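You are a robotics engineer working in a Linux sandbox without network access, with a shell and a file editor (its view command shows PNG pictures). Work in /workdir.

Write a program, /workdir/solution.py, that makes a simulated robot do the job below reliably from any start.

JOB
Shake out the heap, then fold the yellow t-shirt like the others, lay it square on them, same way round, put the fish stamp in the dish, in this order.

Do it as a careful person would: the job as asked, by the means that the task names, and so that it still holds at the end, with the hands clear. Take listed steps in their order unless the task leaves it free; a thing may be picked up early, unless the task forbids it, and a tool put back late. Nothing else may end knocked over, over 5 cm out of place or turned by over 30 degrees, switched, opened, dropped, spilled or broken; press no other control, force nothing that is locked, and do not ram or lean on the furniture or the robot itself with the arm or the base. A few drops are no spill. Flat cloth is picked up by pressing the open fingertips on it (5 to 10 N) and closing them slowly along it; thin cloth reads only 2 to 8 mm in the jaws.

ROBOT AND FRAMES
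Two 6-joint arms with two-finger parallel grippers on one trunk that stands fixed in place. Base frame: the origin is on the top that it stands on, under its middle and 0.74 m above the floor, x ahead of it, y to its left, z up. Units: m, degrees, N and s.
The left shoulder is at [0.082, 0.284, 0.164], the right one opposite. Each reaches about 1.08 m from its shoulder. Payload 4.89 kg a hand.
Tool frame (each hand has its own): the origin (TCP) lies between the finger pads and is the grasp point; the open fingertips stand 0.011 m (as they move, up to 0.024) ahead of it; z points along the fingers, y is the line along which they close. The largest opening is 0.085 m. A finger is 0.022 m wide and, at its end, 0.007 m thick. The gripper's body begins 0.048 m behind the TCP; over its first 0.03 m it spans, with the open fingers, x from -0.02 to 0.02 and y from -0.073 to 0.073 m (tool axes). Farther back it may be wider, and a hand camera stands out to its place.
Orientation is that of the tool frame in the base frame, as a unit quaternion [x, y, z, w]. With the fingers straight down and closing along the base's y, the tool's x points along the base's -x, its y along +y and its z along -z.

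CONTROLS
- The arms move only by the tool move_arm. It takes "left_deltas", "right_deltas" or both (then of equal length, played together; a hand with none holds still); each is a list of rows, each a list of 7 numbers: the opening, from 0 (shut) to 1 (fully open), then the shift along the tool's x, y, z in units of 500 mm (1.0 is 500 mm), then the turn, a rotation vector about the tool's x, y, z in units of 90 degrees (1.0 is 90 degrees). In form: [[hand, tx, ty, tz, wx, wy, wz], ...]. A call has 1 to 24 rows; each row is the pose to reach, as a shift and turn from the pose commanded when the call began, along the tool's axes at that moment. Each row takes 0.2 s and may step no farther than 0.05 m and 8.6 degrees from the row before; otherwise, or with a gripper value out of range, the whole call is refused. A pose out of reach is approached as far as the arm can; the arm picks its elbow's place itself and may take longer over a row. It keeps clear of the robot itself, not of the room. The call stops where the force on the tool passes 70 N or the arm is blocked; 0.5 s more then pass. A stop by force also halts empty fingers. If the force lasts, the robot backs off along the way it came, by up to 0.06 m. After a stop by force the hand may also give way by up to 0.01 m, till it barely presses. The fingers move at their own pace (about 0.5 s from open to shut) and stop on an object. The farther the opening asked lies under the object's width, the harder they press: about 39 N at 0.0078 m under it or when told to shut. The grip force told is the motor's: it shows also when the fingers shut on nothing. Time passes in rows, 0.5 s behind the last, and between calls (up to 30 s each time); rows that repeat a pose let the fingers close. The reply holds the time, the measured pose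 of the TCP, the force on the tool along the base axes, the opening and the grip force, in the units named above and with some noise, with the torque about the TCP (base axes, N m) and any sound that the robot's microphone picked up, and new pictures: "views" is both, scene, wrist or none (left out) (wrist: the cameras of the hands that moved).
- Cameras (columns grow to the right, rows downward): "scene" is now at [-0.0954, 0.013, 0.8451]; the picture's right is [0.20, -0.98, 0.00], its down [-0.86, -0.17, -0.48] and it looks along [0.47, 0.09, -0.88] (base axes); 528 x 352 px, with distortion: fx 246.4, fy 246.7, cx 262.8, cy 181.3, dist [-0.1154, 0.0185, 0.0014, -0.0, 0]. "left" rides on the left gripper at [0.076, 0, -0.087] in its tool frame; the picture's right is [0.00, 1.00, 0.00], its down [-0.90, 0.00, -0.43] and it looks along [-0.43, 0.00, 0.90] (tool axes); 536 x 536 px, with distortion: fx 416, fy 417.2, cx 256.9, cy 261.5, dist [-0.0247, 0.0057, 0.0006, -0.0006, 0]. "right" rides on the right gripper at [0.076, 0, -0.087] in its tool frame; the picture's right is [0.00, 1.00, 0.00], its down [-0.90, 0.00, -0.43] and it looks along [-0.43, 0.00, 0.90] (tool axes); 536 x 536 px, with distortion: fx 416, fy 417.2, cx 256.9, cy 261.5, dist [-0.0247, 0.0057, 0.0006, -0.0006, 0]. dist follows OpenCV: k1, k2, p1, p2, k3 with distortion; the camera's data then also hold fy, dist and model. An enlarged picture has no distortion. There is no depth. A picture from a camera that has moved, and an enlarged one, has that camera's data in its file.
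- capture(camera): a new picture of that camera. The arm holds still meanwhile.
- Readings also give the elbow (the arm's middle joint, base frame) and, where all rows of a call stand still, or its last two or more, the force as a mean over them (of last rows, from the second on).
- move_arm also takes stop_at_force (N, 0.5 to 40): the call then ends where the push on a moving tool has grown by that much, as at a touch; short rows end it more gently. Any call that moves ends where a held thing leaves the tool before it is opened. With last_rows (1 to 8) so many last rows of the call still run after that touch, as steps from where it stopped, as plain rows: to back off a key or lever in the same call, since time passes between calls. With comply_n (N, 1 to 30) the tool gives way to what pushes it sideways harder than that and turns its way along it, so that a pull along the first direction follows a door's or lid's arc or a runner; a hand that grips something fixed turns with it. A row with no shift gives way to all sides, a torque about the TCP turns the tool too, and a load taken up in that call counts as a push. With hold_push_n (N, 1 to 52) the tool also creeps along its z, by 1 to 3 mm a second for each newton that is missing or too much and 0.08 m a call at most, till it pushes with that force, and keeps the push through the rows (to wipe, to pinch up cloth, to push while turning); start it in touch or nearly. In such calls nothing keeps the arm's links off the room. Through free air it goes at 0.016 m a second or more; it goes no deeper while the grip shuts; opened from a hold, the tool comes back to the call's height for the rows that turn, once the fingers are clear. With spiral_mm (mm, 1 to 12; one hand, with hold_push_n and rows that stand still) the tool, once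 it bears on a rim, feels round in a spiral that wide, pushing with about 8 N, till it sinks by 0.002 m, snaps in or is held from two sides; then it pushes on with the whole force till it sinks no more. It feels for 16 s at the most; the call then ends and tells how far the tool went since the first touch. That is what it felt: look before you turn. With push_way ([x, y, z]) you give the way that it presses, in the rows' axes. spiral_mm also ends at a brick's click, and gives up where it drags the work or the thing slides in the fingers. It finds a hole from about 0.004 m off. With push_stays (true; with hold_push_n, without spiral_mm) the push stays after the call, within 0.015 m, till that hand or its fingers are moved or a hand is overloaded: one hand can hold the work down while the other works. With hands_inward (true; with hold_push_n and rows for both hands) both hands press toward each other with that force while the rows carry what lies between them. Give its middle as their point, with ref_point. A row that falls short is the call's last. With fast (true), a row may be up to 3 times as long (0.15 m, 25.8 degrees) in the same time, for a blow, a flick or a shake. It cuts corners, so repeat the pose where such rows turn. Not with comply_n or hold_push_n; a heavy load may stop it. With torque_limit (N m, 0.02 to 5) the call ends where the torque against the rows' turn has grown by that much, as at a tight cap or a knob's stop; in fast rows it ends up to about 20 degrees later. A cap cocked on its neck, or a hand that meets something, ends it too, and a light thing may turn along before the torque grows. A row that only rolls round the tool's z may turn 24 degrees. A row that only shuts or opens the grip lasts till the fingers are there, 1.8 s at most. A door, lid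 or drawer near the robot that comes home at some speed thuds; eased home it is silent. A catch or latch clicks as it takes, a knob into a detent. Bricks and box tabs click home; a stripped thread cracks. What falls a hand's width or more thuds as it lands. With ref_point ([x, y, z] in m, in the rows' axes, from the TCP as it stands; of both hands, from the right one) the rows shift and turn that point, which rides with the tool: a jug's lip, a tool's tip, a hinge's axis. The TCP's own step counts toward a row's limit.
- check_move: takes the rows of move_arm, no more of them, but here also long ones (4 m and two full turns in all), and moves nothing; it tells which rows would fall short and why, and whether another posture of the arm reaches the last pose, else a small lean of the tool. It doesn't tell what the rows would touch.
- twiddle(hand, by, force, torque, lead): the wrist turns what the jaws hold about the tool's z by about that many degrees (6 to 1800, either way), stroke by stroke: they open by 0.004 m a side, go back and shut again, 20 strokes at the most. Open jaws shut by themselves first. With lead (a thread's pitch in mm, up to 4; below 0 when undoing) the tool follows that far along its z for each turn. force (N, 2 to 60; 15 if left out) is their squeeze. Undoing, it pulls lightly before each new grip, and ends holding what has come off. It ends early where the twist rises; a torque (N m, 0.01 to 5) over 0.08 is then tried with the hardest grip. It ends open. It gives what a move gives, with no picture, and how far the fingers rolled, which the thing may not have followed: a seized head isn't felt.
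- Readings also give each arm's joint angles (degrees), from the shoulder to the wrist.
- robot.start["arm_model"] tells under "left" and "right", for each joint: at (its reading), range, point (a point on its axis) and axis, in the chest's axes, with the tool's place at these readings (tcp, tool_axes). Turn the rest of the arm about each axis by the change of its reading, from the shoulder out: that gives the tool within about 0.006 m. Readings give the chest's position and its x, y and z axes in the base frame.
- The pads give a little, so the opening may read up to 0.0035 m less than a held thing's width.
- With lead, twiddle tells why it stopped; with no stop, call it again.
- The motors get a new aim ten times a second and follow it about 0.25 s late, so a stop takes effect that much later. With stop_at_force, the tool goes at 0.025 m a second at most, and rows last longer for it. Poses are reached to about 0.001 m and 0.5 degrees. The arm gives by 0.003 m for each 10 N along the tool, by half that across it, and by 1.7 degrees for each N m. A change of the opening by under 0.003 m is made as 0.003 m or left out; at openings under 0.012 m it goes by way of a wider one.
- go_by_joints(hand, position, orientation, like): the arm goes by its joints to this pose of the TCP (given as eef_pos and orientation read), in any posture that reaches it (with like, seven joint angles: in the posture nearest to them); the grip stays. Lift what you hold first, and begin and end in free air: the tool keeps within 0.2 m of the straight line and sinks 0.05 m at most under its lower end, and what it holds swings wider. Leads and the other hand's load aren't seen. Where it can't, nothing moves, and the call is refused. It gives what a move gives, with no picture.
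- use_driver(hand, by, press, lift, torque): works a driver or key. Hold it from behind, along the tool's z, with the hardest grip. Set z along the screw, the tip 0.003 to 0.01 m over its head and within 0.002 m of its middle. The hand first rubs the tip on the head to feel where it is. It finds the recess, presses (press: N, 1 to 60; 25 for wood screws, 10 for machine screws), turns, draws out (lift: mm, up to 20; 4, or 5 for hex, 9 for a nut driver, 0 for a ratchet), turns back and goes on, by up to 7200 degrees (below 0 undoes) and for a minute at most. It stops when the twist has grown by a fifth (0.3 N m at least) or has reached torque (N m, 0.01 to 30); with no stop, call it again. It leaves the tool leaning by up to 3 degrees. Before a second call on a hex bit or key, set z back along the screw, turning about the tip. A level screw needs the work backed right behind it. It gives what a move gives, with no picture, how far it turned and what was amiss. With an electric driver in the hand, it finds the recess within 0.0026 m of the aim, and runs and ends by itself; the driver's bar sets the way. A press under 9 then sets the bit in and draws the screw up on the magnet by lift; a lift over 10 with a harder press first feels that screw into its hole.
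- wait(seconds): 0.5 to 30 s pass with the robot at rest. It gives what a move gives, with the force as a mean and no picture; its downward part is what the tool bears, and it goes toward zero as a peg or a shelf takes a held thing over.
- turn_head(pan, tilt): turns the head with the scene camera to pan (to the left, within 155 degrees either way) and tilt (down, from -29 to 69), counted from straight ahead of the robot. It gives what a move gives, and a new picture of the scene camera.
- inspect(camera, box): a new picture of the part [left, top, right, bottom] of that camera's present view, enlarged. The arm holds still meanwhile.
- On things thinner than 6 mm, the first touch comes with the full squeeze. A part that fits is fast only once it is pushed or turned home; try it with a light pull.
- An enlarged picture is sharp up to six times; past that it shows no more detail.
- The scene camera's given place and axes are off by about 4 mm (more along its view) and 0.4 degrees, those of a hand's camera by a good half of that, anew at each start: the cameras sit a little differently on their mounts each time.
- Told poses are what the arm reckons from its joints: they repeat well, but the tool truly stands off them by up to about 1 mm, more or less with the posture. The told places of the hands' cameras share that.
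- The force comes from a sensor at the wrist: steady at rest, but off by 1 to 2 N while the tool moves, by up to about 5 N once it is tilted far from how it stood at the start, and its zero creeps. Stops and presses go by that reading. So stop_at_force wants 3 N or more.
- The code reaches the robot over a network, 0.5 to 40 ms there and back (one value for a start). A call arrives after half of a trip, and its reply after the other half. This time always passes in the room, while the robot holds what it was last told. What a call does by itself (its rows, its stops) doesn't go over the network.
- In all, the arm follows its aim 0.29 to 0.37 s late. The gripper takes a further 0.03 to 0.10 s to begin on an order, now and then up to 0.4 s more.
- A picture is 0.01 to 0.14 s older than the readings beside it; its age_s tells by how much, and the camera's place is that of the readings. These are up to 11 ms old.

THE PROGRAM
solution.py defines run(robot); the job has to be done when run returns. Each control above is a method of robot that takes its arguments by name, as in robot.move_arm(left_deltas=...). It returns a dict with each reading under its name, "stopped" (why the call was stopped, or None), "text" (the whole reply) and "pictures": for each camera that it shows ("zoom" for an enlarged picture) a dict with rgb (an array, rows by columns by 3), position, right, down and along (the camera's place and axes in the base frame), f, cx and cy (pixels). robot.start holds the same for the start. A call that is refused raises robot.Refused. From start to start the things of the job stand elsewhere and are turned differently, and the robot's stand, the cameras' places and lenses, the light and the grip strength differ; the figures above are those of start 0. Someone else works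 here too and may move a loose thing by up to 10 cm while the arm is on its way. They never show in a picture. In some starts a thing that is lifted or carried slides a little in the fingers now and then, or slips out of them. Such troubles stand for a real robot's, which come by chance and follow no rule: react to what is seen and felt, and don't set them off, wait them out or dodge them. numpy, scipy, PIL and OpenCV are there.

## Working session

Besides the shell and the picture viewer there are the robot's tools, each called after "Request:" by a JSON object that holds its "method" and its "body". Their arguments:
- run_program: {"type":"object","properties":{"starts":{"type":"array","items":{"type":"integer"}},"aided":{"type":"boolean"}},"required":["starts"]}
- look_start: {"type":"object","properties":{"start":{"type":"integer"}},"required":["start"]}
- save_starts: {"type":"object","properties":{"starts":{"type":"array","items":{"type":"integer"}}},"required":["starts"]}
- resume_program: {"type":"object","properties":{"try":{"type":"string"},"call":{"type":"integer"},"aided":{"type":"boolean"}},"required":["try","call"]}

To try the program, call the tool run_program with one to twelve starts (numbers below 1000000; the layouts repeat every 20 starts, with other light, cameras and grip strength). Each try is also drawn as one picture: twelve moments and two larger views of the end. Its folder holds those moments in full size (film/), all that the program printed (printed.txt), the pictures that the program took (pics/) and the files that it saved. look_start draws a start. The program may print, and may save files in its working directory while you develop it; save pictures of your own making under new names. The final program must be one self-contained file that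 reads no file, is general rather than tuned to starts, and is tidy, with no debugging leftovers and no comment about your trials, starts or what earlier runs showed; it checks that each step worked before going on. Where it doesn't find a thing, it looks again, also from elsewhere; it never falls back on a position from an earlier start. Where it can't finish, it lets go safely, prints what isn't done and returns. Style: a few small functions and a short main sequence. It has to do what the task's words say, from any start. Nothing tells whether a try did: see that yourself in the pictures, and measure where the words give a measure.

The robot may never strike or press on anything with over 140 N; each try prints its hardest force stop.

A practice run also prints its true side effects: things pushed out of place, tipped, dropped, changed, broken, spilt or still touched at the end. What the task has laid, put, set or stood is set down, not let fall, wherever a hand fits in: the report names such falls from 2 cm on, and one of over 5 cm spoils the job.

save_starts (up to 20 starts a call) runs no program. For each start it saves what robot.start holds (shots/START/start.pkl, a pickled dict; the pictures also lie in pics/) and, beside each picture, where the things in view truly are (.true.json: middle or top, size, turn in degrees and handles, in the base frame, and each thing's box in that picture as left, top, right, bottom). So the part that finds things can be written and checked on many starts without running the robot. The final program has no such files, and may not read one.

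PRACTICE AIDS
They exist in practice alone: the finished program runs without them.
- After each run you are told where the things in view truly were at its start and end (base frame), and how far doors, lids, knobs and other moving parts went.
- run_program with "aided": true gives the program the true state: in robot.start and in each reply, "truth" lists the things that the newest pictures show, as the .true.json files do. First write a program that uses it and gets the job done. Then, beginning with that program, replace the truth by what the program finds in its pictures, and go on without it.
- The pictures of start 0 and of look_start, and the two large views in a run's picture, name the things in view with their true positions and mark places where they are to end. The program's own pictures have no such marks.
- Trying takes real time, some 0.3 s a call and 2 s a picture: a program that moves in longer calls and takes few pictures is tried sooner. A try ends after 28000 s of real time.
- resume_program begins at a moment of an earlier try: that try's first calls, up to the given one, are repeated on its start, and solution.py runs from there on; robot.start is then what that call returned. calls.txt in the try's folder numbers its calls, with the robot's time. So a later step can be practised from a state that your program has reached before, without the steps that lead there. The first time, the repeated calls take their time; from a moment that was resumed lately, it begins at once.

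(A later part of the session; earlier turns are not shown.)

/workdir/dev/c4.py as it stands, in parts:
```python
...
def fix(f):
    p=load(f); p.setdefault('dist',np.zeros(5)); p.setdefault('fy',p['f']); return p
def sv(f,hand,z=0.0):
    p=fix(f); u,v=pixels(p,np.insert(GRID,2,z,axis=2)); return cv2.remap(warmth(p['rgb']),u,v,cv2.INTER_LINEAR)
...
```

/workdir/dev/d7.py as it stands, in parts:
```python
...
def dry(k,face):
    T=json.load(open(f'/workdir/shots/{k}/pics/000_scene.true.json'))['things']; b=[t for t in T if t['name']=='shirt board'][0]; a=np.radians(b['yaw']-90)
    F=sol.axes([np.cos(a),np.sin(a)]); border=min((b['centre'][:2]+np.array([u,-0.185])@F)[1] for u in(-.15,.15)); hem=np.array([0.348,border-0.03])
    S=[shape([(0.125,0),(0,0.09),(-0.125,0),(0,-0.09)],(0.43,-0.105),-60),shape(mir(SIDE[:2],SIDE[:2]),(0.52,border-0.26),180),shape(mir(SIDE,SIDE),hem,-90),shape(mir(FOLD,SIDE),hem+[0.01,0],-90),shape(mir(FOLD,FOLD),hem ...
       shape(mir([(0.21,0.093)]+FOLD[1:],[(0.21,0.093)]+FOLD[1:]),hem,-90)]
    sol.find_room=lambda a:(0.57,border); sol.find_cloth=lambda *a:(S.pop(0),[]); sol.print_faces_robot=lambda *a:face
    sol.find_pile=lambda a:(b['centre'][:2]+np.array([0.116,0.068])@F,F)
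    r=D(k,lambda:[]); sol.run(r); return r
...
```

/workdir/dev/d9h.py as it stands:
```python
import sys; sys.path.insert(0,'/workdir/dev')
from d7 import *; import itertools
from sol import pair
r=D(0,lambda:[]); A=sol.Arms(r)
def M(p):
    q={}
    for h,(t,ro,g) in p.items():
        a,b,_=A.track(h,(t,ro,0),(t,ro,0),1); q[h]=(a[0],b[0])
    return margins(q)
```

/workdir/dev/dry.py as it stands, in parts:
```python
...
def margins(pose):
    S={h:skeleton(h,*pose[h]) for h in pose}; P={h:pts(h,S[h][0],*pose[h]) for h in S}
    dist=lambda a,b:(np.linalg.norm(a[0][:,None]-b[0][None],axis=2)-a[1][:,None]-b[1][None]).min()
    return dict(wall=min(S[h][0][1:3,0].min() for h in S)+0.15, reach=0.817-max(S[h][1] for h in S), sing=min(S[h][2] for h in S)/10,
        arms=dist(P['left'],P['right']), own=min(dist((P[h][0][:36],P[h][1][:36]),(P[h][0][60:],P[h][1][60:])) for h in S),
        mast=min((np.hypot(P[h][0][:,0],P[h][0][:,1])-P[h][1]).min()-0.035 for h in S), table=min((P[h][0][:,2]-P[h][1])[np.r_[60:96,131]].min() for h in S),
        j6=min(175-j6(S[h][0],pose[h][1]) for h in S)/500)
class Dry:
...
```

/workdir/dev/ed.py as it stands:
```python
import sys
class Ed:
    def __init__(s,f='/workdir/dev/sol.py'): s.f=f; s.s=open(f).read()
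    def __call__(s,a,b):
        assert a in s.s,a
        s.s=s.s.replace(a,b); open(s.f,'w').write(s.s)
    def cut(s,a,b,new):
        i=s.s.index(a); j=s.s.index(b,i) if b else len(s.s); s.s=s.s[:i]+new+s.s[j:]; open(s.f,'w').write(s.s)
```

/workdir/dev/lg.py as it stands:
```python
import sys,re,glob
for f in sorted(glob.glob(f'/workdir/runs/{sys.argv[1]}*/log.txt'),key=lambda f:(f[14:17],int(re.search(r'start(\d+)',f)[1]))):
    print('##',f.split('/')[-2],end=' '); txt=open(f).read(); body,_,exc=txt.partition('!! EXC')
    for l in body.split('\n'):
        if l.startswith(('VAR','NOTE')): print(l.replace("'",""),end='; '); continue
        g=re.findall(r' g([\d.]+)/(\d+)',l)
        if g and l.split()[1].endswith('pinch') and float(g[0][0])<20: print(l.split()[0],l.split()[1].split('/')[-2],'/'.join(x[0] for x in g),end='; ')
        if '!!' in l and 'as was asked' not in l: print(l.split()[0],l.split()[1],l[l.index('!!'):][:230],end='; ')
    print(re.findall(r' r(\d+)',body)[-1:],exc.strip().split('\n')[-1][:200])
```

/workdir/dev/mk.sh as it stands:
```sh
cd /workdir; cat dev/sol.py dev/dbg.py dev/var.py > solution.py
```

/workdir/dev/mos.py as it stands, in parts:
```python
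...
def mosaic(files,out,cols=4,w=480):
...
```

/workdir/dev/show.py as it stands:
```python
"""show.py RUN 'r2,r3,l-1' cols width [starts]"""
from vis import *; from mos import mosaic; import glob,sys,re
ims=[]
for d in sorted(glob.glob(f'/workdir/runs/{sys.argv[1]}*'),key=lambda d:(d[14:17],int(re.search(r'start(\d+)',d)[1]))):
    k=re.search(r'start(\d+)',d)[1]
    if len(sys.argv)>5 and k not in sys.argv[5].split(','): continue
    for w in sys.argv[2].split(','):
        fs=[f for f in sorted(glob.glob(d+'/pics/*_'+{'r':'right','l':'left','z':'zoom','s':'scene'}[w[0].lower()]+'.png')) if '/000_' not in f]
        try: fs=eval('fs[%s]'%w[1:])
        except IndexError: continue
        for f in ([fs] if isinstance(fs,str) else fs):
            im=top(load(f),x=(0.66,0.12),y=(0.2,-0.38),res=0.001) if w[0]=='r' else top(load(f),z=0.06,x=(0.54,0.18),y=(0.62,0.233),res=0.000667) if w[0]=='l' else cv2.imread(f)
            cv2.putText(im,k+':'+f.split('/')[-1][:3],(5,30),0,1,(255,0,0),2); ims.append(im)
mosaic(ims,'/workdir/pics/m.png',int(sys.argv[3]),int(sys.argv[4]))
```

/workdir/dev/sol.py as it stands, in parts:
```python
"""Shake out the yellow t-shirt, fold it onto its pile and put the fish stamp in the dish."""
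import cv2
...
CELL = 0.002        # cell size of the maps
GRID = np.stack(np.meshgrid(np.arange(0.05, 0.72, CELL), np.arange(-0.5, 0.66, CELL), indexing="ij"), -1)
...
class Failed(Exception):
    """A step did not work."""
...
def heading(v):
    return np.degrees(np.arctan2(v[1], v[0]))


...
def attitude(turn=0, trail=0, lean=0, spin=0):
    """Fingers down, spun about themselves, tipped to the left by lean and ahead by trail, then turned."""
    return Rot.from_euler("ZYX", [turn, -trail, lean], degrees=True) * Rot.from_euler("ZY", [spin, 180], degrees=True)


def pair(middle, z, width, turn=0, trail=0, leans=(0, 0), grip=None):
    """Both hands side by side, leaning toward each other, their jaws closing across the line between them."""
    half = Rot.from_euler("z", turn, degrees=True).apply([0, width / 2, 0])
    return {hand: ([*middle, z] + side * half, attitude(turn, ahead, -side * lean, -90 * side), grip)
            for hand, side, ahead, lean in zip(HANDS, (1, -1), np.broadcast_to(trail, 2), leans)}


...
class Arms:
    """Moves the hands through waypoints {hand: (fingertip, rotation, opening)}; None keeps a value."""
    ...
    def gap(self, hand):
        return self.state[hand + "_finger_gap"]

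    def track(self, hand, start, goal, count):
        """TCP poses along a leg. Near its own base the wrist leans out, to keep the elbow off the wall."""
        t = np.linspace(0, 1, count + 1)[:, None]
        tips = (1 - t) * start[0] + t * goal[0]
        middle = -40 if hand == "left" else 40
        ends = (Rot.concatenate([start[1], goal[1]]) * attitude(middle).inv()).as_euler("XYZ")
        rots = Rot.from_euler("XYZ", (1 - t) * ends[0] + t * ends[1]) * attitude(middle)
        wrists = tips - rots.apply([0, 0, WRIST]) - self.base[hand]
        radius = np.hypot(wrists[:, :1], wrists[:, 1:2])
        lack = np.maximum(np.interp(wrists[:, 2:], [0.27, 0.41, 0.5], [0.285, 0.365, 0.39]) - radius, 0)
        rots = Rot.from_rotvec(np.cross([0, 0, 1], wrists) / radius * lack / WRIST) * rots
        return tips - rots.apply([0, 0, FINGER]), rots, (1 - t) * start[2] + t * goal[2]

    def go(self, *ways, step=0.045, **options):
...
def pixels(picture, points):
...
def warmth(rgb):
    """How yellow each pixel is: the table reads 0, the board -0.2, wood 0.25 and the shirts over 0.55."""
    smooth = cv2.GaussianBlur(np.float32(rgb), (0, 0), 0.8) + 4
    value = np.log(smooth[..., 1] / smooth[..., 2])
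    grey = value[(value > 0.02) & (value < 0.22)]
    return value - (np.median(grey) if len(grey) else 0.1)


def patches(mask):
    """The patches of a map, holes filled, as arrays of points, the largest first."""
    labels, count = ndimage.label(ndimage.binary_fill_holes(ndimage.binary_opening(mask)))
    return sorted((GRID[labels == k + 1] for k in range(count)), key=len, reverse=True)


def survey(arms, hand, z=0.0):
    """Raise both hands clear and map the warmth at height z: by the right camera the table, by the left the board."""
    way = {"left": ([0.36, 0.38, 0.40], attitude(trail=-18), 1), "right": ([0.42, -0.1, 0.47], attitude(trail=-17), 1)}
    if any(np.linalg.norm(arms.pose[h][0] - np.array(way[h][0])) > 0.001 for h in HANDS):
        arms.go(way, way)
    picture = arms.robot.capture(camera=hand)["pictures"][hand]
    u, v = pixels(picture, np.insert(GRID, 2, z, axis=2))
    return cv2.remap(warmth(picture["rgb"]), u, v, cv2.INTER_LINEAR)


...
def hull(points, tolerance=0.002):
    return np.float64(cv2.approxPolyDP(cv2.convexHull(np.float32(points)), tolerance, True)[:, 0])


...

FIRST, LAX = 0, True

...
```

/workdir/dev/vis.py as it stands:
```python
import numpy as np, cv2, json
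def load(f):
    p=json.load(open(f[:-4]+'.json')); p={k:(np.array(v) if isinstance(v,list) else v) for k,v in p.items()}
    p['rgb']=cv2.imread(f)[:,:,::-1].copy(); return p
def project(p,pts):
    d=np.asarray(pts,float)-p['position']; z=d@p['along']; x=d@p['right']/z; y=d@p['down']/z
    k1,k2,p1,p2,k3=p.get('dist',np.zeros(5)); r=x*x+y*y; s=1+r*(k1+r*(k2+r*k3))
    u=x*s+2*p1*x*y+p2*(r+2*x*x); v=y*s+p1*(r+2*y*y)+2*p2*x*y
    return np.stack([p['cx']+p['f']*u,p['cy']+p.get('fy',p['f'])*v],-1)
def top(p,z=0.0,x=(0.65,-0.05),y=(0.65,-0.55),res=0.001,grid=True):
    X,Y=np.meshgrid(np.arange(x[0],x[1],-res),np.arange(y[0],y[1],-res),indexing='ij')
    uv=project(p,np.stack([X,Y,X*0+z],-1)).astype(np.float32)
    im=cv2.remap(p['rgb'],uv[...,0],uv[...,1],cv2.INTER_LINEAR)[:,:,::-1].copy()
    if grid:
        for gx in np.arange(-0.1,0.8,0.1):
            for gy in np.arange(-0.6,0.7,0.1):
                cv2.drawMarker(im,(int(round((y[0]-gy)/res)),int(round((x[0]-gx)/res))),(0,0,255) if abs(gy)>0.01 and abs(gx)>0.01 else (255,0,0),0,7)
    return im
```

```bash
cd /workdir; python3 dev/lg.py 011 | cut -c1-700; python3 dev/show.py 011 'r3:7,l2:' 5 330
```

```text
## 011_start0 VAR 0 {CARRY_IN: 0.035, CARRY_OPEN: 0.55, WIPE: 0, SH_TO: 0.045}; 5 spread 15.7/14.4; 6 spread 5.9/2.9; 15 lay_flat 2.3/1.6; 25 fold_over 3.6/3.6; 30 fold_over 2.9/3.6; 31 fold_over 2.9/3.6; 37 fold_over 4.0/4.9; 44 stack 7.2/4.0; ['2150'] 
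## 011_start1 VAR 1 {CARRY_IN: 0.028, CARRY_OPEN: 0.6, WIPE: 0, SH_TO: 0.035}; 5 spread 16.3/14.0; 6 spread 3.9/5.3; ['368'] <run_path>.Failed: a hand does not hold the shirt
## 011_start2 VAR 2 {CARRY_IN: 0.04, CARRY_OPEN: 0.75, WIPE: 0, SH_TO: 0.055}; 5 spread 3.2/7.2; 6 spread 3.2/7.2; 15 lay_flat 1.9/2.4; 26 fold_over 3.2/3.2; 31 fold_over 3.2/3.2; 32 fold_over 3.2/3.2; 38 fold_over 4.8/2.9; 45 stack 7.7/4.8; ['2159'] 
## 011_start3 VAR 3 {CARRY_IN: 0.045, CARRY_OPEN: 0.45, WIPE: 0, SH_TO: 0.045}; 5 spread 15.5/14.4; 6 spread 3.3/5.6; 15 lay_flat 1.5/1.5; 26 fold_over 3.0/3.0; 31 fold_over 3.0/3.0; 32 fold_over 3.0/3.0; 38 fold_over 5.2/4.4; 40 fold_in_half/fold_over/let_go !! None ['left hand out of reach, approached as far as the arm can: row 4 (row 4: joint 3 at its end (1 is at the shoulder); short by 0.007 m and 0.0 degrees)']; 45 stack 8.1/1.9; ['2201'] 
## 011_start4 VAR 4 {CARRY_IN: 0.035, CARRY_OPEN: 0.55, WIPE: 0.025, SH_TO: 0.035}; 5 spread 14.4/14.7; 6 spread 6.7/3.8; 15 lay_flat 2.6/1.9; 25 fold_over 3.2/3.2; 30 fold_over 2.9/3.8; 31 fold_over 2.9/3.8; 37 fold_over 4.5/4.5; 44 stack 4.8/3.5; ['2102'] 
## 011_start5 VAR 5 {CARRY_IN: 0.028, CARRY_OPEN: 0.6, WIPE: 0.025, SH_TO: 0.055}; 5 spread 13.6/15.5; 6 spread 4.8/2.4; 15 lay_flat 6.0/2.8; 25 fold_over 2.8/4.1; 30 fold_over 2.0/3.6; 31 fold_over 2.0/3.6; 37 fold_over 4.8/1.5; 44 stack 6.9/1.5; ['2204'] 
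## 011_start6 VAR 6 {CARRY_IN: 0.04, CARRY_OPEN: 0.75, WIPE: 0.025, SH_TO: 0.045}; 5 spread 14.0/14.8; 6 spread 3.2/5.6; 15 lay_flat 1.5/1.5; 26 fold_over 2.8/3.2; 31 fold_over 3.2/3.2; 32 fold_over 3.2/3.2; 38 fold_over 4.3/3.2; 45 stack 8.0/8.0; ['2151'] 
## 011_start7 VAR 7 {CARRY_IN: 0.045, CARRY_OPEN: 0.45, WIPE: 0.025, SH_TO: 0.035}; 5 spread 14.7/15.7; 6 spread 6.4/6.7; 15 lay_flat 1.9/1.9; 26 fold_over 3.2/4.8; 31 fold_over 4.5/4.5; 32 fold_over 4.5/4.5; 38 fold_over 6.7/5.6; 45 stack 7.7/3.2; ['2071'] 
```

View /workdir/pics/m.png

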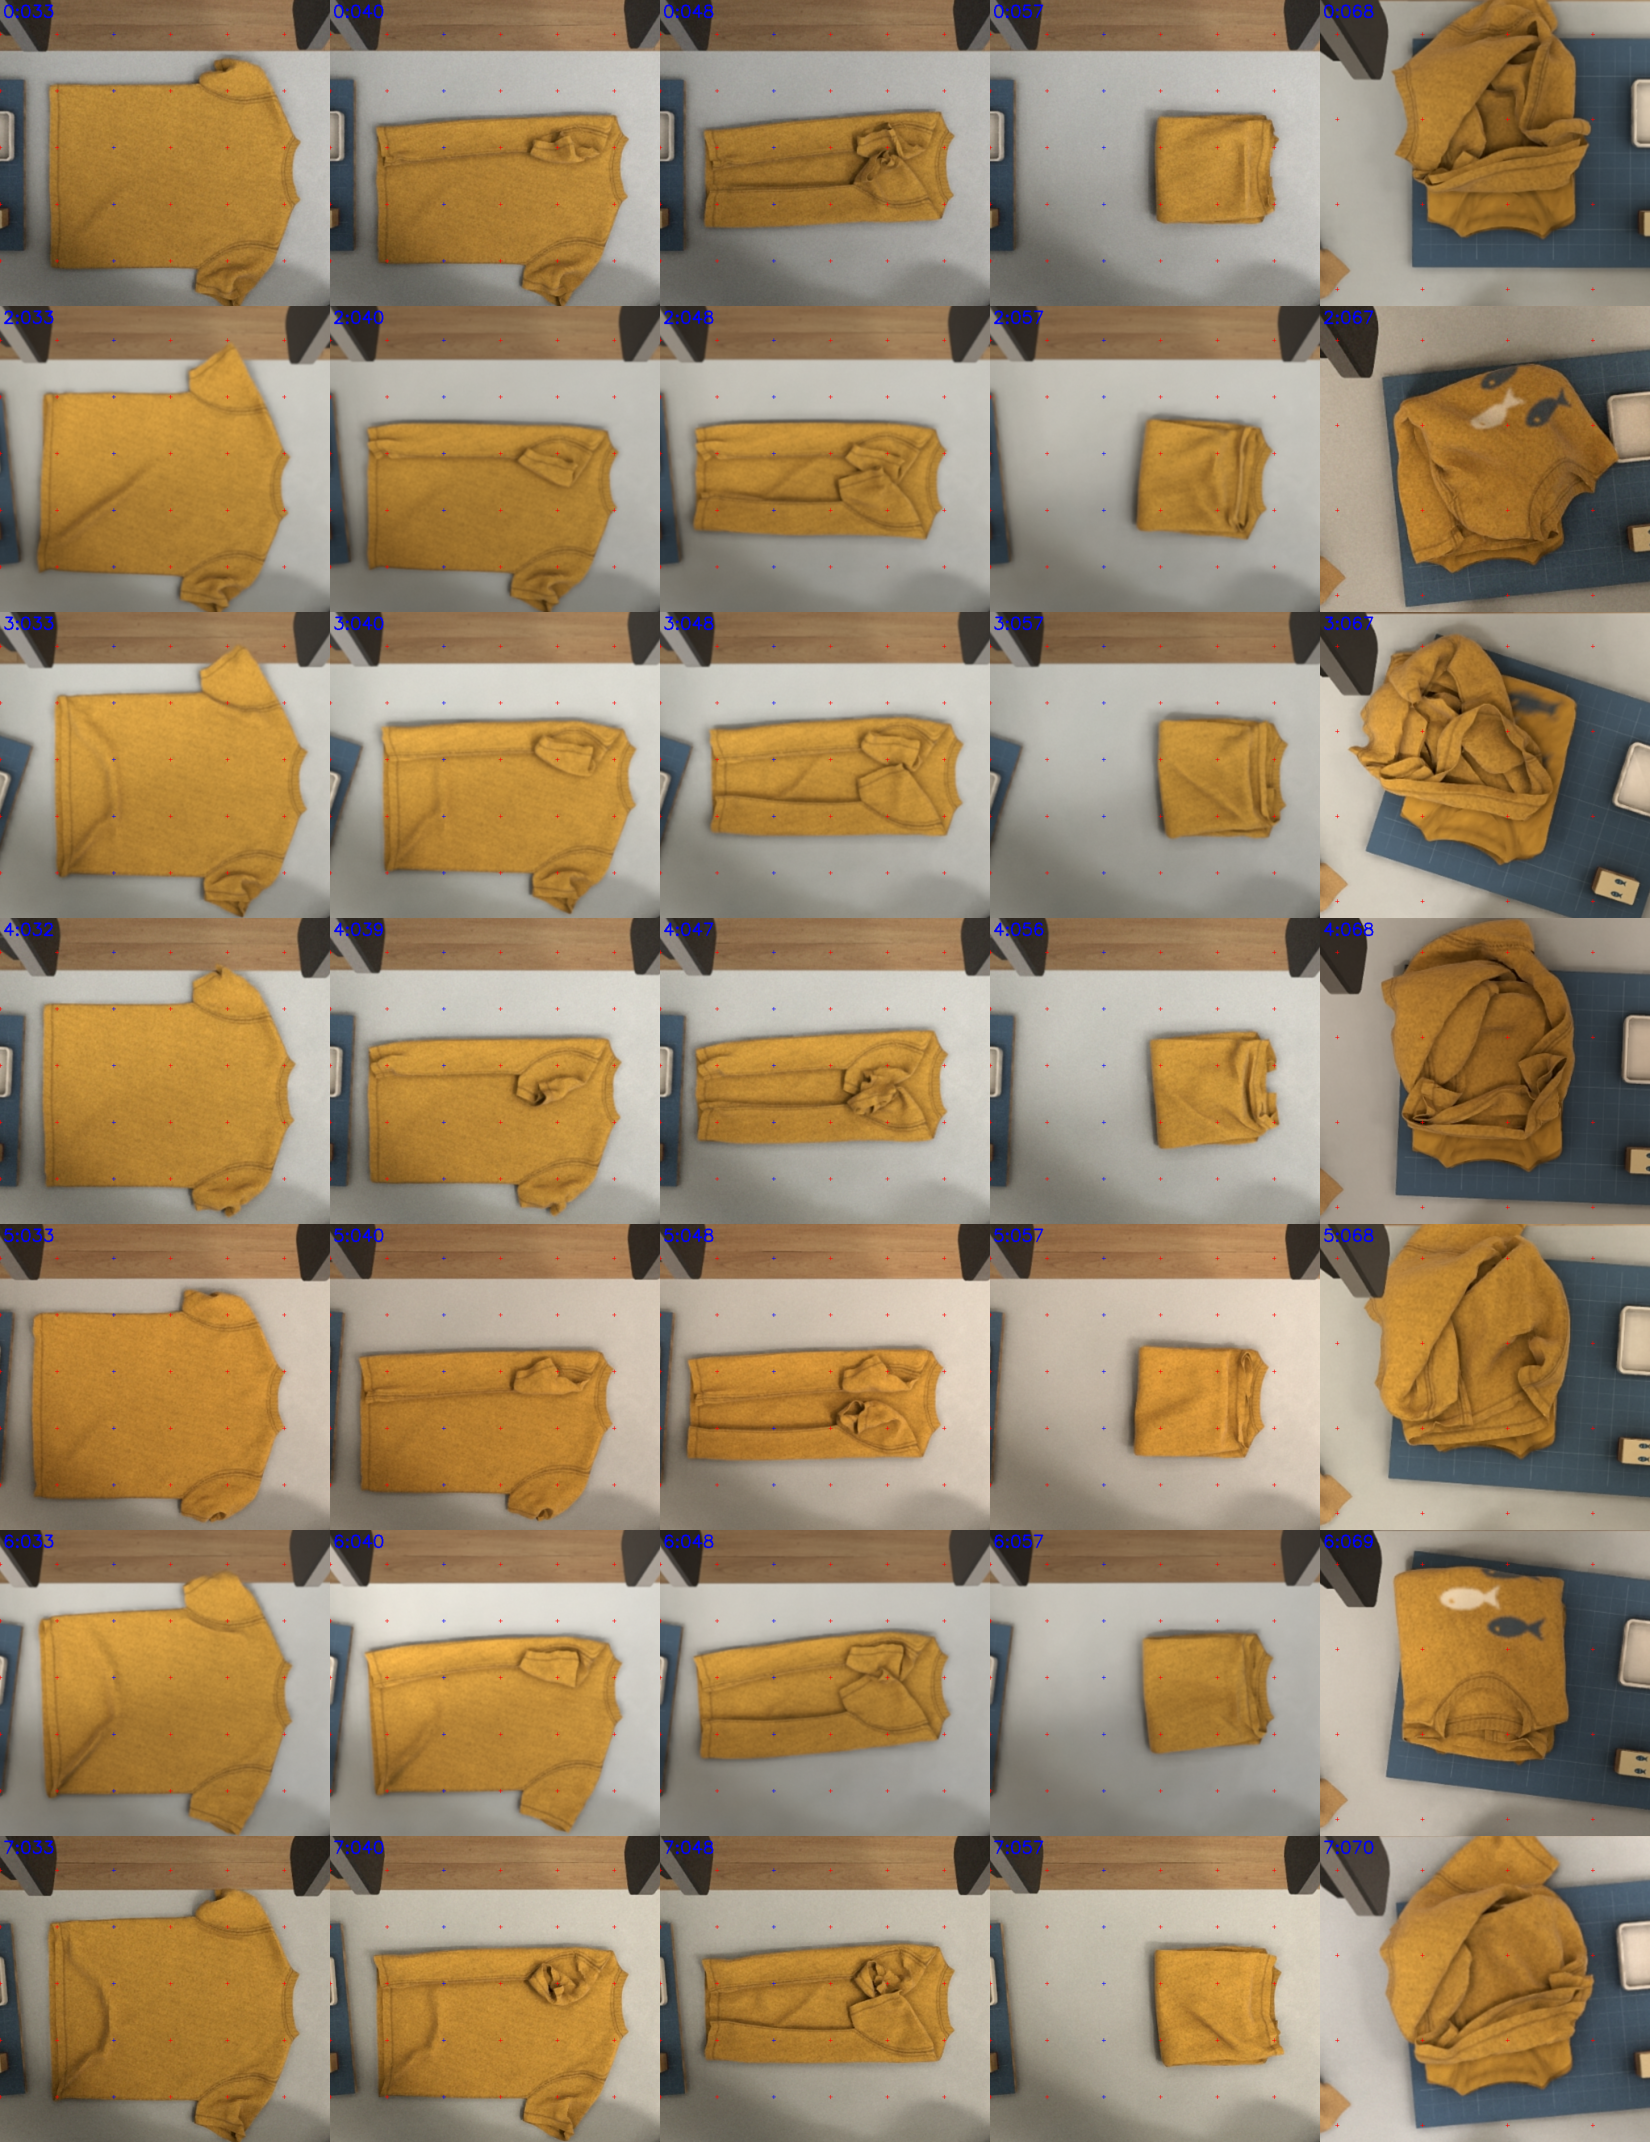

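```bash
cd /workdir && sed -n 6,12p runs/011_start1/log.txt | cut -c1-420; for k in 0 2 3 4 5 6 7; do echo -n "$k top_z: "; grep capture runs/011_start$k/log.txt | grep TRUE | awk '{printf "%s ",$NF}'; echo; done; cut -c1-200 runs/011_start6/log.txt | sed 's/TRUE.*//' | tail -28
```

```text
5 spread/pinch  t8.3 r42 |[0.3758, -0.0167, 0.0277] F[-2.7, -2.1, 12.8] g16.3/2 |[0.4781, -0.1956, 0.0271] F[1.6, 2.1, 12.3] g14.0/2 TRUE [[0.354, -0.1, 0.001], [0.426, -0.092, 0.001], [0.48, -0.194, 0.007], [0.379, -0.02, 0.008]] [0.517, -0.118, 0.005] 0.2 0.111
6 spread/pinch  t14.3 r159 |[0.3757, -0.0167, 0.0277] F[-2.3, -1.8, 12.8] g3.9/21 |[0.4781, -0.1956, 0.0272] F[2.1, 2.7, 12.8] g5.3/4 TRUE [[0.354, -0.1, 0.001], [0.426, -0.092, 0.001], [0.478, -0.195, 0.007], [0.377, -0.02, 0.008]] [0.517, -0.118, 0.005] 0.19 0.11
7 spread  t16.9 r206 |[0.5139, 0.0051, 0.3842] F[0.2, 0.1, -1.0] g3.7/21 |[0.5131, -0.1921, 0.384] F[-0.5, -0.1, -0.6] g4.8/2 TRUE [[0.515, -0.025, 0.095], [0.515, -0.137, 0.145], [0.513, -0.191, 0.365], [0.514, 0.001, 0.364]] [0.603, -0.114, 0.22] 0.18 0.374
8 spread  t23.1 r327 |[0.5142, 0.136, 0.3831] F[-0.9, 0.2, -0.9] g3.7/21 |[0.5139, -0.3237, 0.3832] F[-0.2, 0.2, 0.4] g0.0/17 TRUE [[0.565, 0.272, 0.135], [0.495, 0.078, 0.001], [0.538, -0.006, 0.006], [0.514, 0.132, 0.363]] [0.562, 0.117, 0.139] 0.15 0.372 !! stopped in row 4 (right hand): the force on the tool changed by as much as was asked; the commanded pose now lies on the row's line, as far along as the tool g
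9 spread  t23.9 r338 |[0.5536, 0.1262, 0.3848] F[-0.2, 0.4, -1.1] g3.7/20 |[0.5538, -0.3136, 0.3843] F[-0.1, -0.3, 0.1] g0.0/18 TRUE [[0.618, 0.14, 0.098], [0.506, 0.116, 0.001], [0.519, 0.044, 0.007], [0.554, 0.122, 0.365]] [0.577, 0.079, 0.137] 0.13 0.374
10 spread/shake  t26.2 r368 |[0.5537, 0.1264, 0.385] F[-0.3, -0.4, -0.5] g3.7/21 |[0.5534, -0.3137, 0.3845] F[-0.1, 0.1, 0.5] g0.0/17 TRUE [[0.611, 0.137, 0.094], [0.572, 0.121, -0.025], [0.523, 0.029, 0.006], [0.554, 0.122, 0.365]] [0.591, 0.067, 0.14] 0.12 0.374
!! EXC Traceback (most recent call last):
0 top_z: 0.111 0.111 0.111 0.036 0.033 0.037 0.044 0.04 0.04 0.099 
2 top_z: 0.111 0.111 0.111 0.032 0.026 0.026 0.028 0.04 0.04 0.116 
3 top_z: 0.111 0.111 0.111 0.033 0.023 0.037 0.038 0.04 0.04 0.1 
4 top_z: 0.111 0.111 0.111 0.034 0.032 0.039 0.046 0.039 0.039 0.096 
5 top_z: 0.111 0.111 0.111 0.03 0.032 0.035 0.037 0.041 0.041 0.093 
6 top_z: 0.111 0.111 0.111 0.028 0.019 0.028 0.033 0.038 0.038 0.091 
7 top_z: 0.111 0.111 0.111 0.035 0.035 0.031 0.032 0.035 0.035 0.097 
24 find_cloth/survey  t65.7 r686 |[0.3696, 0.3811, 0.4238] F[-1.1, -0.6, 0.0] g85.3/0 |[0.4269, -0.1008, 0.4933] F[-1.0, -0.3, -0.2] g84.8/0 
25 find_cloth/survey capture tNone r687 
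26 fold_side/fold_over/pinch  t76.7 r809 |[0.5002, 0.1152, 0.0266] F[-1.5, -0.4, 4.5] g2.8/8 |[0.5598, -0.2214, 0.0268] F[1.0, -0.5, 8.1] g3.2/11 
27 fold_side/fold_over  t79.4 r864 |[0.3885, 0.1123, 0.0337] F[-0.2, -0.8, 0.3] g2.8/7 |[0.38, -0.2272, 0.0319] F[1.9, 0.2, 0.8] g2.8/10 
28 fold_side/fold_over/let_go  t81.2 r891 |[0.3717, 0.1167, 0.1288] F[0.3, 0.2, -1.4] g29.5/0 |[0.3656, -0.2243, 0.1294] F[1.6, -0.5, 0.5] g29.5/0 
29 find_cloth/survey  t85.3 r897 |[0.3687, 0.3812, 0.4231] F[-0.9, -0.6, -0.3] g85.3/0 |[0.4271, -0.101, 0.4933] F[-0.7, -0.6, 0.0] g85.3/0 
30 find_cloth/survey capture tNone r900 
31 fold_side/fold_over/pinch  t96.5 r1020 |[0.2095, 0.1032, 0.0264] F[-0.6, 0.7, 5.8] g3.2/6 |[0.1457, -0.2054, 0.0272] F[1.6, -1.3, 13.9] g3.2/10 
32 fold_side/fold_over/pinch  t97.6 r1036 |[0.2095, 0.1032, 0.0264] F[-0.7, 0.6, 6.1] g3.2/5 |[0.1457, -0.2055, 0.0273] F[1.7, -0.6, 12.8] g3.2/11 
33 fold_side/fold_over  t100.8 r1093 |[0.3329, 0.1099, 0.0333] F[-1.3, -0.7, -0.2] g3.2/5 |[0.4, -0.1953, 0.0314] F[-2.3, -1.3, 4.4] g3.2/10 
34 fold_side/fold_over/let_go  t102.5 r1123 |[0.3486, 0.1172, 0.1289] F[-0.5, -0.2, -0.5] g30.0/0 |[0.4118, -0.1785, 0.1252] F[-0.8, -1.4, 1.2] g30.4/0 
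35 find_cloth/survey  t106.2 r1134 |[0.3691, 0.3813, 0.4235] F[-1.5, -0.1, -0.5] g85.3/0 |[0.4266, -0.1007, 0.4928] F[-1.1, -0.1, -0.2] g84.8/0 
36 find_cloth/survey capture tNone r1135 
37 fold_in_half/fold_over/pinch  t112.4 r1146 |[0.4259, 0.1275, 0.0462] F[-0.7, 0.6, 0.5] g34.4/0 |[0.2701, 0.1182, 0.0452] F[1.2, -0.1, -0.5] g33.2/0 
38 fold_in_half/fold_over/pinch  t120.3 r1296 |[0.4268, 0.1268, 0.0282] F[-0.6, -1.4, 8.0] g4.3/10 |[0.2706, 0.1188, 0.0274] F[0.6, -2.0, 8.9] g3.2/6 
39 fold_in_half/fold_over  t125.0 r1396 |[0.4629, -0.2561, 0.0386] F[-1.1, 0.5, 1.4] g3.6/7 |[0.3074, -0.2635, 0.039] F[1.2, -0.1, 1.1] g2.8/4 
40 fold_in_half/fold_over/let_go  t126.7 r1433 |[0.4773, -0.2606, 0.1364] F[-0.9, 0.0, -1.3] g29.5/0 |[0.2999, -0.2601, 0.1361] F[0.0, -1.0, 0.0] g29.5/0 
41 find_cloth/survey  t132.2 r1443 |[0.3691, 0.3814, 0.4231] F[-1.0, -0.6, -0.1] g85.3/0 |[0.4267, -0.1005, 0.4928] F[-0.9, -0.3, -0.4] g85.3/0 
42 find_cloth/survey capture tNone r1444 
43 find_pile/find_cloth/survey capture tNone r1446 
44 stack/pinch  t137.8 r1462 |[0.4604, -0.246, 0.0478] F[-0.3, 0.4, 0.4] g63.1/0 |[0.3048, -0.2534, 0.0462] F[0.9, -0.7, 0.6] g65.7/0 
45 stack/pinch  t146.2 r1764 |[0.4615, -0.2458, 0.0316] F[-1.2, 1.2, 14.1] g8.0/35 |[0.3056, -0.2533, 0.0301] F[-8.8, 1.5, 39.7] g8.0/30 
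46 stack  t151.6 r1898 |[0.5166, 0.4875, 0.269] F[-0.5, -1.8, -0.1] g7.1/31 |[0.4971, 0.3284, 0.2658] F[1.2, 1.5, -0.9] g6.9/26 
47 stack  t154.8 r2023 |[0.3693, 0.5032, 0.0854] F[5.6, -4.2, 15.9] g7.1/31 |[0.3513, 0.3452, 0.0825] F[2.5, 1.1, 9.1] g6.9/25 
48 stack  t157.4 r2105 |[0.3415, 0.5063, 0.0944] F[-0.2, -1.0, 0.2] g34.0/0 |[0.3239, 0.348, 0.092] F[-1.3, 1.3, -0.5] g33.6/0 
49 stack/let_go  t158.9 r2139 |[0.3616, 0.5037, 0.189] F[-0.7, 0.2, -0.7] g30.0/0 |[0.3402, 0.3303, 0.1845] F[-2.0, 0.2, -1.2] g29.5/0 
50 find_pile/find_cloth/survey  t162.4 r2149 |[0.3694, 0.3806, 0.4239] F[-0.7, 0.0, -0.5] g85.3/0 |[0.426, -0.1009, 0.4934] F[-0.9, -0.3, -0.4] g85.3/0 
51 find_pile/find_cloth/survey capture tNone r2151 
```

```bash
cd /workdir/dev && cat > /tmp/s3.py <<'E'
import sys; sys.path.insert(0,'/workdir/dev')
from c4 import *; from mos import mosaic; from vis import top
ims=[]
for d in sorted(glob.glob('/workdir/runs/008_*'))[:12]:
    f=d+'/pics/001_left.png'; w=sv(f,'l',0.03)[40:240,290:420][::-1,::-1]
    ims+=[np.hstack([top(fix(f),0.03,(0.53,0.1301),(0.34,0.0801),0.002,False),cv2.applyColorMap(np.uint8(np.clip((w+0.3)*300,0,255)),cv2.COLORMAP_JET)])]
mosaic(ims,'/workdir/pics/m.png',4,420)
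E
python3 /tmp/s3.py
```

```text
(no output)
```

View /workdir/pics/m.png

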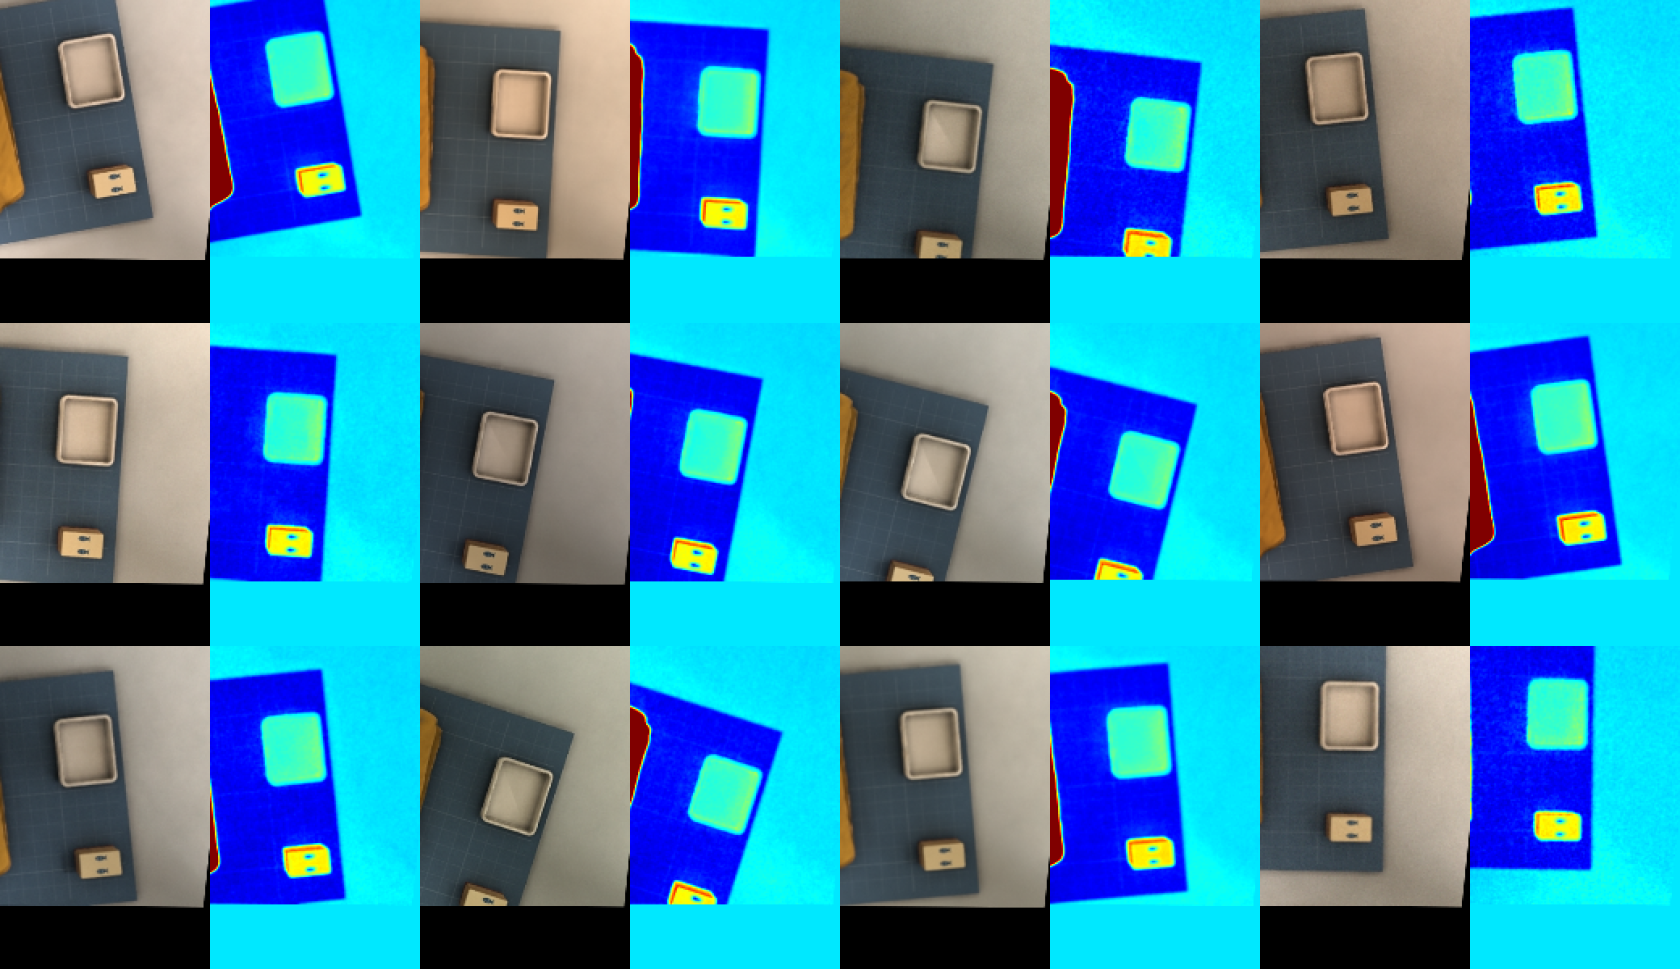

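```bash
cd /workdir/dev && python3 - <<'E'
from ed import *; rep=Ed()
rep('''    picture = arms.robot.capture(camera=hand)["pictures"][hand]
    u, v = pixels(picture, np.insert(GRID, 2, z, axis=2))
    return cv2.remap(warmth(picture["rgb"]), u, v, cv2.INTER_LINEAR)
''','''    return warmth_map(arms.picture(hand), z)
''')
rep('''def survey(''','''def warmth_map(picture, z):
    """The picture's warmth, drawn on the level plane at height z."""
    return cv2.remap(warmth(picture["rgb"]), *pixels(picture, np.insert(GRID, 2, z, axis=2)), cv2.INTER_LINEAR)


def survey(''')
rep('''    def track(self''','''    def picture(self, hand):
        return self.robot.capture(camera=hand)["pictures"][hand]

    def track(self''')
rep('''FIRST, LAX''','''# The stamp

def find_box(mask, size):
    """Middle and heading (-45 to 135 degrees) of the patch that has the given length and width, or None."""
    best = (0.014, None)
    for patch in patches(mask):
        box = cv2.boxPoints(cv2.minAreaRect(np.float32(patch)))
        sides = sorted((box[1] - box[0], box[2] - box[1]), key=np.linalg.norm, reverse=True)
        flaw = abs(np.linalg.norm(sides, axis=1) - size).max()
        if flaw < best[0] and len(patch) * CELL ** 2 > 0.5 * np.prod(size):
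            best = flaw, (box.mean(0), (heading(sides[0]) + 45) % 180 - 45)
    return best[1]


def find_stamp(picture):
    warm = warmth_map(picture, 0.03)
    return find_box((warm > 0.15) & (warm < 0.5), (0.052, 0.032))


def find_dish(picture):
    return find_box(warmth_map(picture, 0.023) > -0.05, (0.084, 0.069))


def find_stamp_and_dish(arms):
    for x, y in ((0.37, 0.2), (0.32, 0.14), (0.44, 0.16), (0.37, 0.27)):
        way = {"left": ([0.5, 0.56, 0.3], attitude(), 1), "right": ([x, y, 0.27], attitude(trail=-20), 1)}
        arms.go(way, way)
        picture = arms.picture("right")
        found = find_stamp(picture), find_dish(picture)
        if all(found):
            return found
    raise Failed("the stamp or the dish is not in view")


def over(box, z, grip=None):
    return {"right": (np.array([*box[0], z]), attitude(box[1]), grip)}


def move_stamp(arms, stamp, dish):
    """Take the stamp by its long sides, carry it low and set it down lengthwise in the dish."""
    arms.go(*[over(stamp, 0.1, 0.7)] * 2)
    seen = find_stamp(arms.picture("right"))
    if not seen or np.linalg.norm(seen[0] - stamp[0]) > 0.015:
        raise Failed("the stamp has been moved")
    arms.go(over(seen, 0.045))
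    arms.go(over(seen, 0.017), stop_at_force=5)
    if arms.state["stopped"]:
        raise Failed("the fingers met something above the stamp")
    arms.go(over(seen, 0.017, 0))
    if not 0.02 < arms.gap("right") < 0.04:
        raise Failed("the stamp is not in the hand")
    arms.go(over(seen, 0.05), over(dish, 0.05), step=0.03)
    arms.go(over(dish, 0.012), step=0.003, stop_at_force=3)
    arms.go({"right": (None, None, 0.47)})
    arms.go(over(dish, 0.1))


def put_stamp(arms):
    for _ in range(5):
        stamp, dish = find_stamp_and_dish(arms)
        print("NOTE", stamp, dish)
        if np.linalg.norm(stamp[0] - dish[0]) < 0.015:
            return
        try:
            move_stamp(arms, stamp, dish)
        except Failed as why:
            print(why)
            arms.go({"right": (None, None, 0.7)}, {"right": (arms.pose["right"][0] + [0, 0, 0.06], None, None)})


FIRST, LAX''')
E
cat > var.py <<'E'
print=log
def probe(robot):
    arms=Arms(robot); survey(arms,"left"); put_stamp(arms)
    if V==0:
        P=lambda z,g:pair((0.25,-0.1),z,0.3,grip=g)
        for seq in ([(-.0015,.35)]*2+[(-.0012,0)]*3,[(-.002,.35)]*2+[(-.001,0)]*3,[(-.002,.35)]*2+[(-.002,.25),(-.002,.15),(-.001,0),(-.001,0),(-.001,0)],[(-.002,.35)]*2+[(-.002,.25),(-.002,.15),(-.002,0)],[(-.002,.35)]*2+[(-.0008,0)]*3):
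            arms.go(P(0.1,.35),P(0.008,.35)); arms.go(*[P(*a) for a in seq])
        arms.go(P(0.1,.35))
def vary(v):
    return dict(main=probe,V=v,LAX=False)
E
sh mk.sh; cat > /tmp/s4.py <<'E'
import sys; sys.path.insert(0,'/workdir/dev')
from d7 import *
for k in (3,14,8):
    T={t['name']:t for t in json.load(open(f'/workdir/shots/{k}/pics/000_scene.true.json'))['things'] if 'centre' in t}
    S=[(np.array(T[n]['centre'][:2]),T[n]['yaw']-a) for n,a in(('fish stamp',0),('fish stamp',0),('dish',90))]; dish=S[2]
    sol.find_stamp=lambda p:S.pop(0); sol.find_dish=lambda p:dish; sol.Arms.gap=lambda s,h:0.03
    a=sol.Arms(Dry(k,lambda:[])); sol.survey(a,'left'); sol.put_stamp(a)
E
python3 /tmp/s4.py | awk 'NF>4' | grep -v NOTE
```

```text
3 move_stamp 417 t9 arms -0.045@9
4 move_stamp 421 t10 arms -0.058@0
5 move_stamp 422 t10 arms -0.033@0 mast 0.034@0
6 move_stamp 425 t11 arms -0.033@0 mast 0.034@0
7 move_stamp 428 t15 arms -0.052@1
3 move_stamp 417 t8 arms -0.007@10
4 move_stamp 421 t9 arms -0.013@0
5 move_stamp 422 t10 arms 0.000@0
6 move_stamp 425 t11 arms 0.000@0
7 move_stamp 428 t14 arms -0.010@1
```

```bash
cd /workdir && cat > /tmp/s2.py <<'E'
exec(open('/workdir/dev/d9h.py').read())
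from sol import attitude
ST=[]
for k in range(20):
    T={t['name']:t for t in json.load(open(f'/workdir/shots/{k}/pics/000_scene.true.json'))['things'] if 'centre' in t}
    if 'fish stamp' in T: ST.append((*T['fish stamp']['centre'][:2],T['fish stamp']['yaw']))
print(sorted(ST)); ST=sorted(ST)[:3]
for park in([.36,.38,.4],[.6,.38,.3],[.7,.3,.3],[.7,.2,.3],[.7,.1,.25],[.66,0.05,.25]):
  for lean in(0,15,30):
    ms=[M({'left':(np.array(park),attitude(trail=-18),1),'right':(np.array([x,y,z]),attitude(a,lean),1)}) for x,y,a in ST for z in(0.017,0.1)]
    m={k:min(a[k] for a in ms) for k in ms[0]}; print(park,lean,{k:round(v,3) for k,v in m.items() if v<0.06})
E
python3 /tmp/s2.py | sed 's/np.float64//g'
```

```text
[(0.211, 0.255, 76.0), (0.211, 0.265, 72.0), (0.221, 0.22, 83.0), (0.237, 0.259, 79.0), (0.25, 0.221, 88.0), (0.26, 0.244, 86.0), (0.261, 0.236, 83.0), (0.265, 0.202, 93.0), (0.265, 0.221, 87.0), (0.265, 0.221, 96.0), (0.265, 0.252, 82.0), (0.266, 0.211, 95.0), (0.267, 0.206, 91.0), (0.272, 0.213, 94.0), (0.272, 0.241, 86.0), (0.276, 0.198, 98.0), (0.276, 0.21, 90.0), (0.284, 0.228, 96.0), (0.305, 0.204, 100.0), (0.308, 0.229, 89.0)]
[0.36, 0.38, 0.4] 0 {'arms': (-0.005), 'mast': (0.034)}
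[0.36, 0.38, 0.4] 15 {'arms': (-0.012), 'mast': (0.055)}
[0.36, 0.38, 0.4] 30 {'arms': (-0.014), 'mast': (0.054), 'table': (0.059)}
[0.6, 0.38, 0.3] 0 {'arms': (-0.02), 'mast': (0.034)}
[0.6, 0.38, 0.3] 15 {'arms': (0.001), 'mast': (0.055)}
[0.6, 0.38, 0.3] 30 {'arms': (-0.002), 'mast': (0.054), 'table': (0.059)}
[0.7, 0.3, 0.3] 0 {'arms': (-0.07), 'mast': (0.034)}
[0.7, 0.3, 0.3] 15 {'arms': (-0.013), 'mast': (0.055)}
[0.7, 0.3, 0.3] 30 {'arms': (0.011), 'mast': (0.054), 'table': (0.059)}
[0.7, 0.2, 0.3] 0 {'reach': (0.045), 'arms': (-0.086), 'mast': (0.034)}
[0.7, 0.2, 0.3] 15 {'reach': (0.045), 'arms': (-0.028), 'mast': (0.055)}
[0.7, 0.2, 0.3] 30 {'reach': (0.045), 'arms': (0.015), 'mast': (0.054), 'table': (0.059)}
[0.7, 0.1, 0.25] 0 {'reach': (0.041), 'arms': (-0.08), 'mast': (0.034)}
[0.7, 0.1, 0.25] 15 {'reach': (0.041), 'arms': (-0.05), 'mast': (0.055)}
[0.7, 0.1, 0.25] 30 {'reach': (0.041), 'arms': (0.001), 'mast': (0.054), 'table': (0.059)}
[0.66, 0.05, 0.25] 0 {'reach': (0.053), 'arms': (-0.078), 'mast': (0.034)}
[0.66, 0.05, 0.25] 15 {'reach': (0.053), 'arms': (-0.055), 'mast': (0.055)}
[0.66, 0.05, 0.25] 30 {'reach': (0.053), 'arms': (0.005), 'mast': (0.054), 'table': (0.059)}
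```

```bash
cd /workdir && python3 - <<'E'
s=open('/tmp/s2.py').read()
s=s[:s.index('print(sorted')]+'''
for da in(0,90):
  for lean in(10,20,25,30,35):
    ms=[margins({'right':(np.array([.42,-.25,.45]),attitude()),'left':(np.array([x,y,z])-attitude(a-180+da,-lean).apply([0,0,.024]),attitude(a-180+da,-lean))}) for x,y,a in ST for z in(0.017,0.07)]
    m={k:min(a[k] for a in ms) for k in ms[0]}; print(da,lean,{k:round(v,3) for k,v in m.items() if v<0.06})
for p in ([.36,.2,.27],[.32,.14,.27],[.44,.16,.27],[.37,.27,.27]): print({k:round(v,3) for k,v in M({'right':(np.array([.42,-.25,.45]),attitude(),1),'left':(np.array(p),attitude(0,-22),1)}).items()})
'''
open('/tmp/s2.py','w').write(s)
E
python3 /tmp/s2.py | sed 's/np.float64//g'
```

```text
0 10 {'wall': (-0.074), 'own': (0.034)}
0 20 {'wall': (-0.027), 'own': (0.054)}
0 25 {'wall': (-0.004)}
0 30 {'wall': (0.019)}
0 35 {'wall': (0.039)}
90 10 {'wall': (-0.04), 'own': (0.034)}
90 20 {'wall': (0.026)}
90 25 {'wall': (0.058)}
90 30 {}
90 35 {}
{'wall': (0.105), 'reach': (0.2), 'sing': (0.1), 'arms': (0.348), 'own': (0.264), 'mast': (0.172), 'table': (0.347), 'j6': (0.328)}
{'wall': (0.105), 'reach': (0.2), 'sing': (0.099), 'arms': (0.285), 'own': (0.271), 'mast': (0.172), 'table': (0.347), 'j6': (0.311)}
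{'wall': (0.105), 'reach': (0.2), 'sing': (0.1), 'arms': (0.323), 'own': (0.283), 'mast': (0.172), 'table': (0.347), 'j6': (0.324)}
{'wall': (0.105), 'reach': (0.2), 'sing': (0.1), 'arms': (0.405), 'own': (0.25), 'mast': (0.172), 'table': (0.347), 'j6': (0.339)}
```

```bash
cd /workdir/dev && python3 - <<'E'
from ed import *; rep=Ed()
i=rep.s.index('# The stamp'); t=rep.s[i:]
n=t.replace('{"left": ([0.5, 0.56, 0.3], attitude(), 1), "right": ([x, y, 0.27], attitude(trail=-20), 1)}','{"left": ([x, y, 0.27], attitude(trail=-22), 1)}').replace('"right"','"left"')
n=n.replace('attitude(box[1])','attitude(box[1], -34)').replace('+ 45) % 180 - 45','+ 115) % 180 - 115').replace('-45 to 135','-115 to 65').replace('0.017','0.019').replace('over(seen, 0.045)','over(seen, 0.052)').replace('over(dish, 0.012)','over(dish, 0.016)')
rep(t,n)
E
sh mk.sh; sed -i "s/(('fish stamp',0),('fish stamp',0),('dish',90))/(('fish stamp',180),('fish stamp',180),('dish',90))/" /tmp/s4.py; python3 /tmp/s4.py | awk 'NF>4' | grep -v NOTE
```

```text
3 move_stamp 417 t9 wall 0.015@14
4 move_stamp 421 t10 wall 0.031@0
```

```bash
cd /workdir/dev && sed -i 's/over(stamp, 0.1, 0.7)/over(stamp, 0.08, 0.7)/' sol.py && sh mk.sh
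```

```text
(no output)
```

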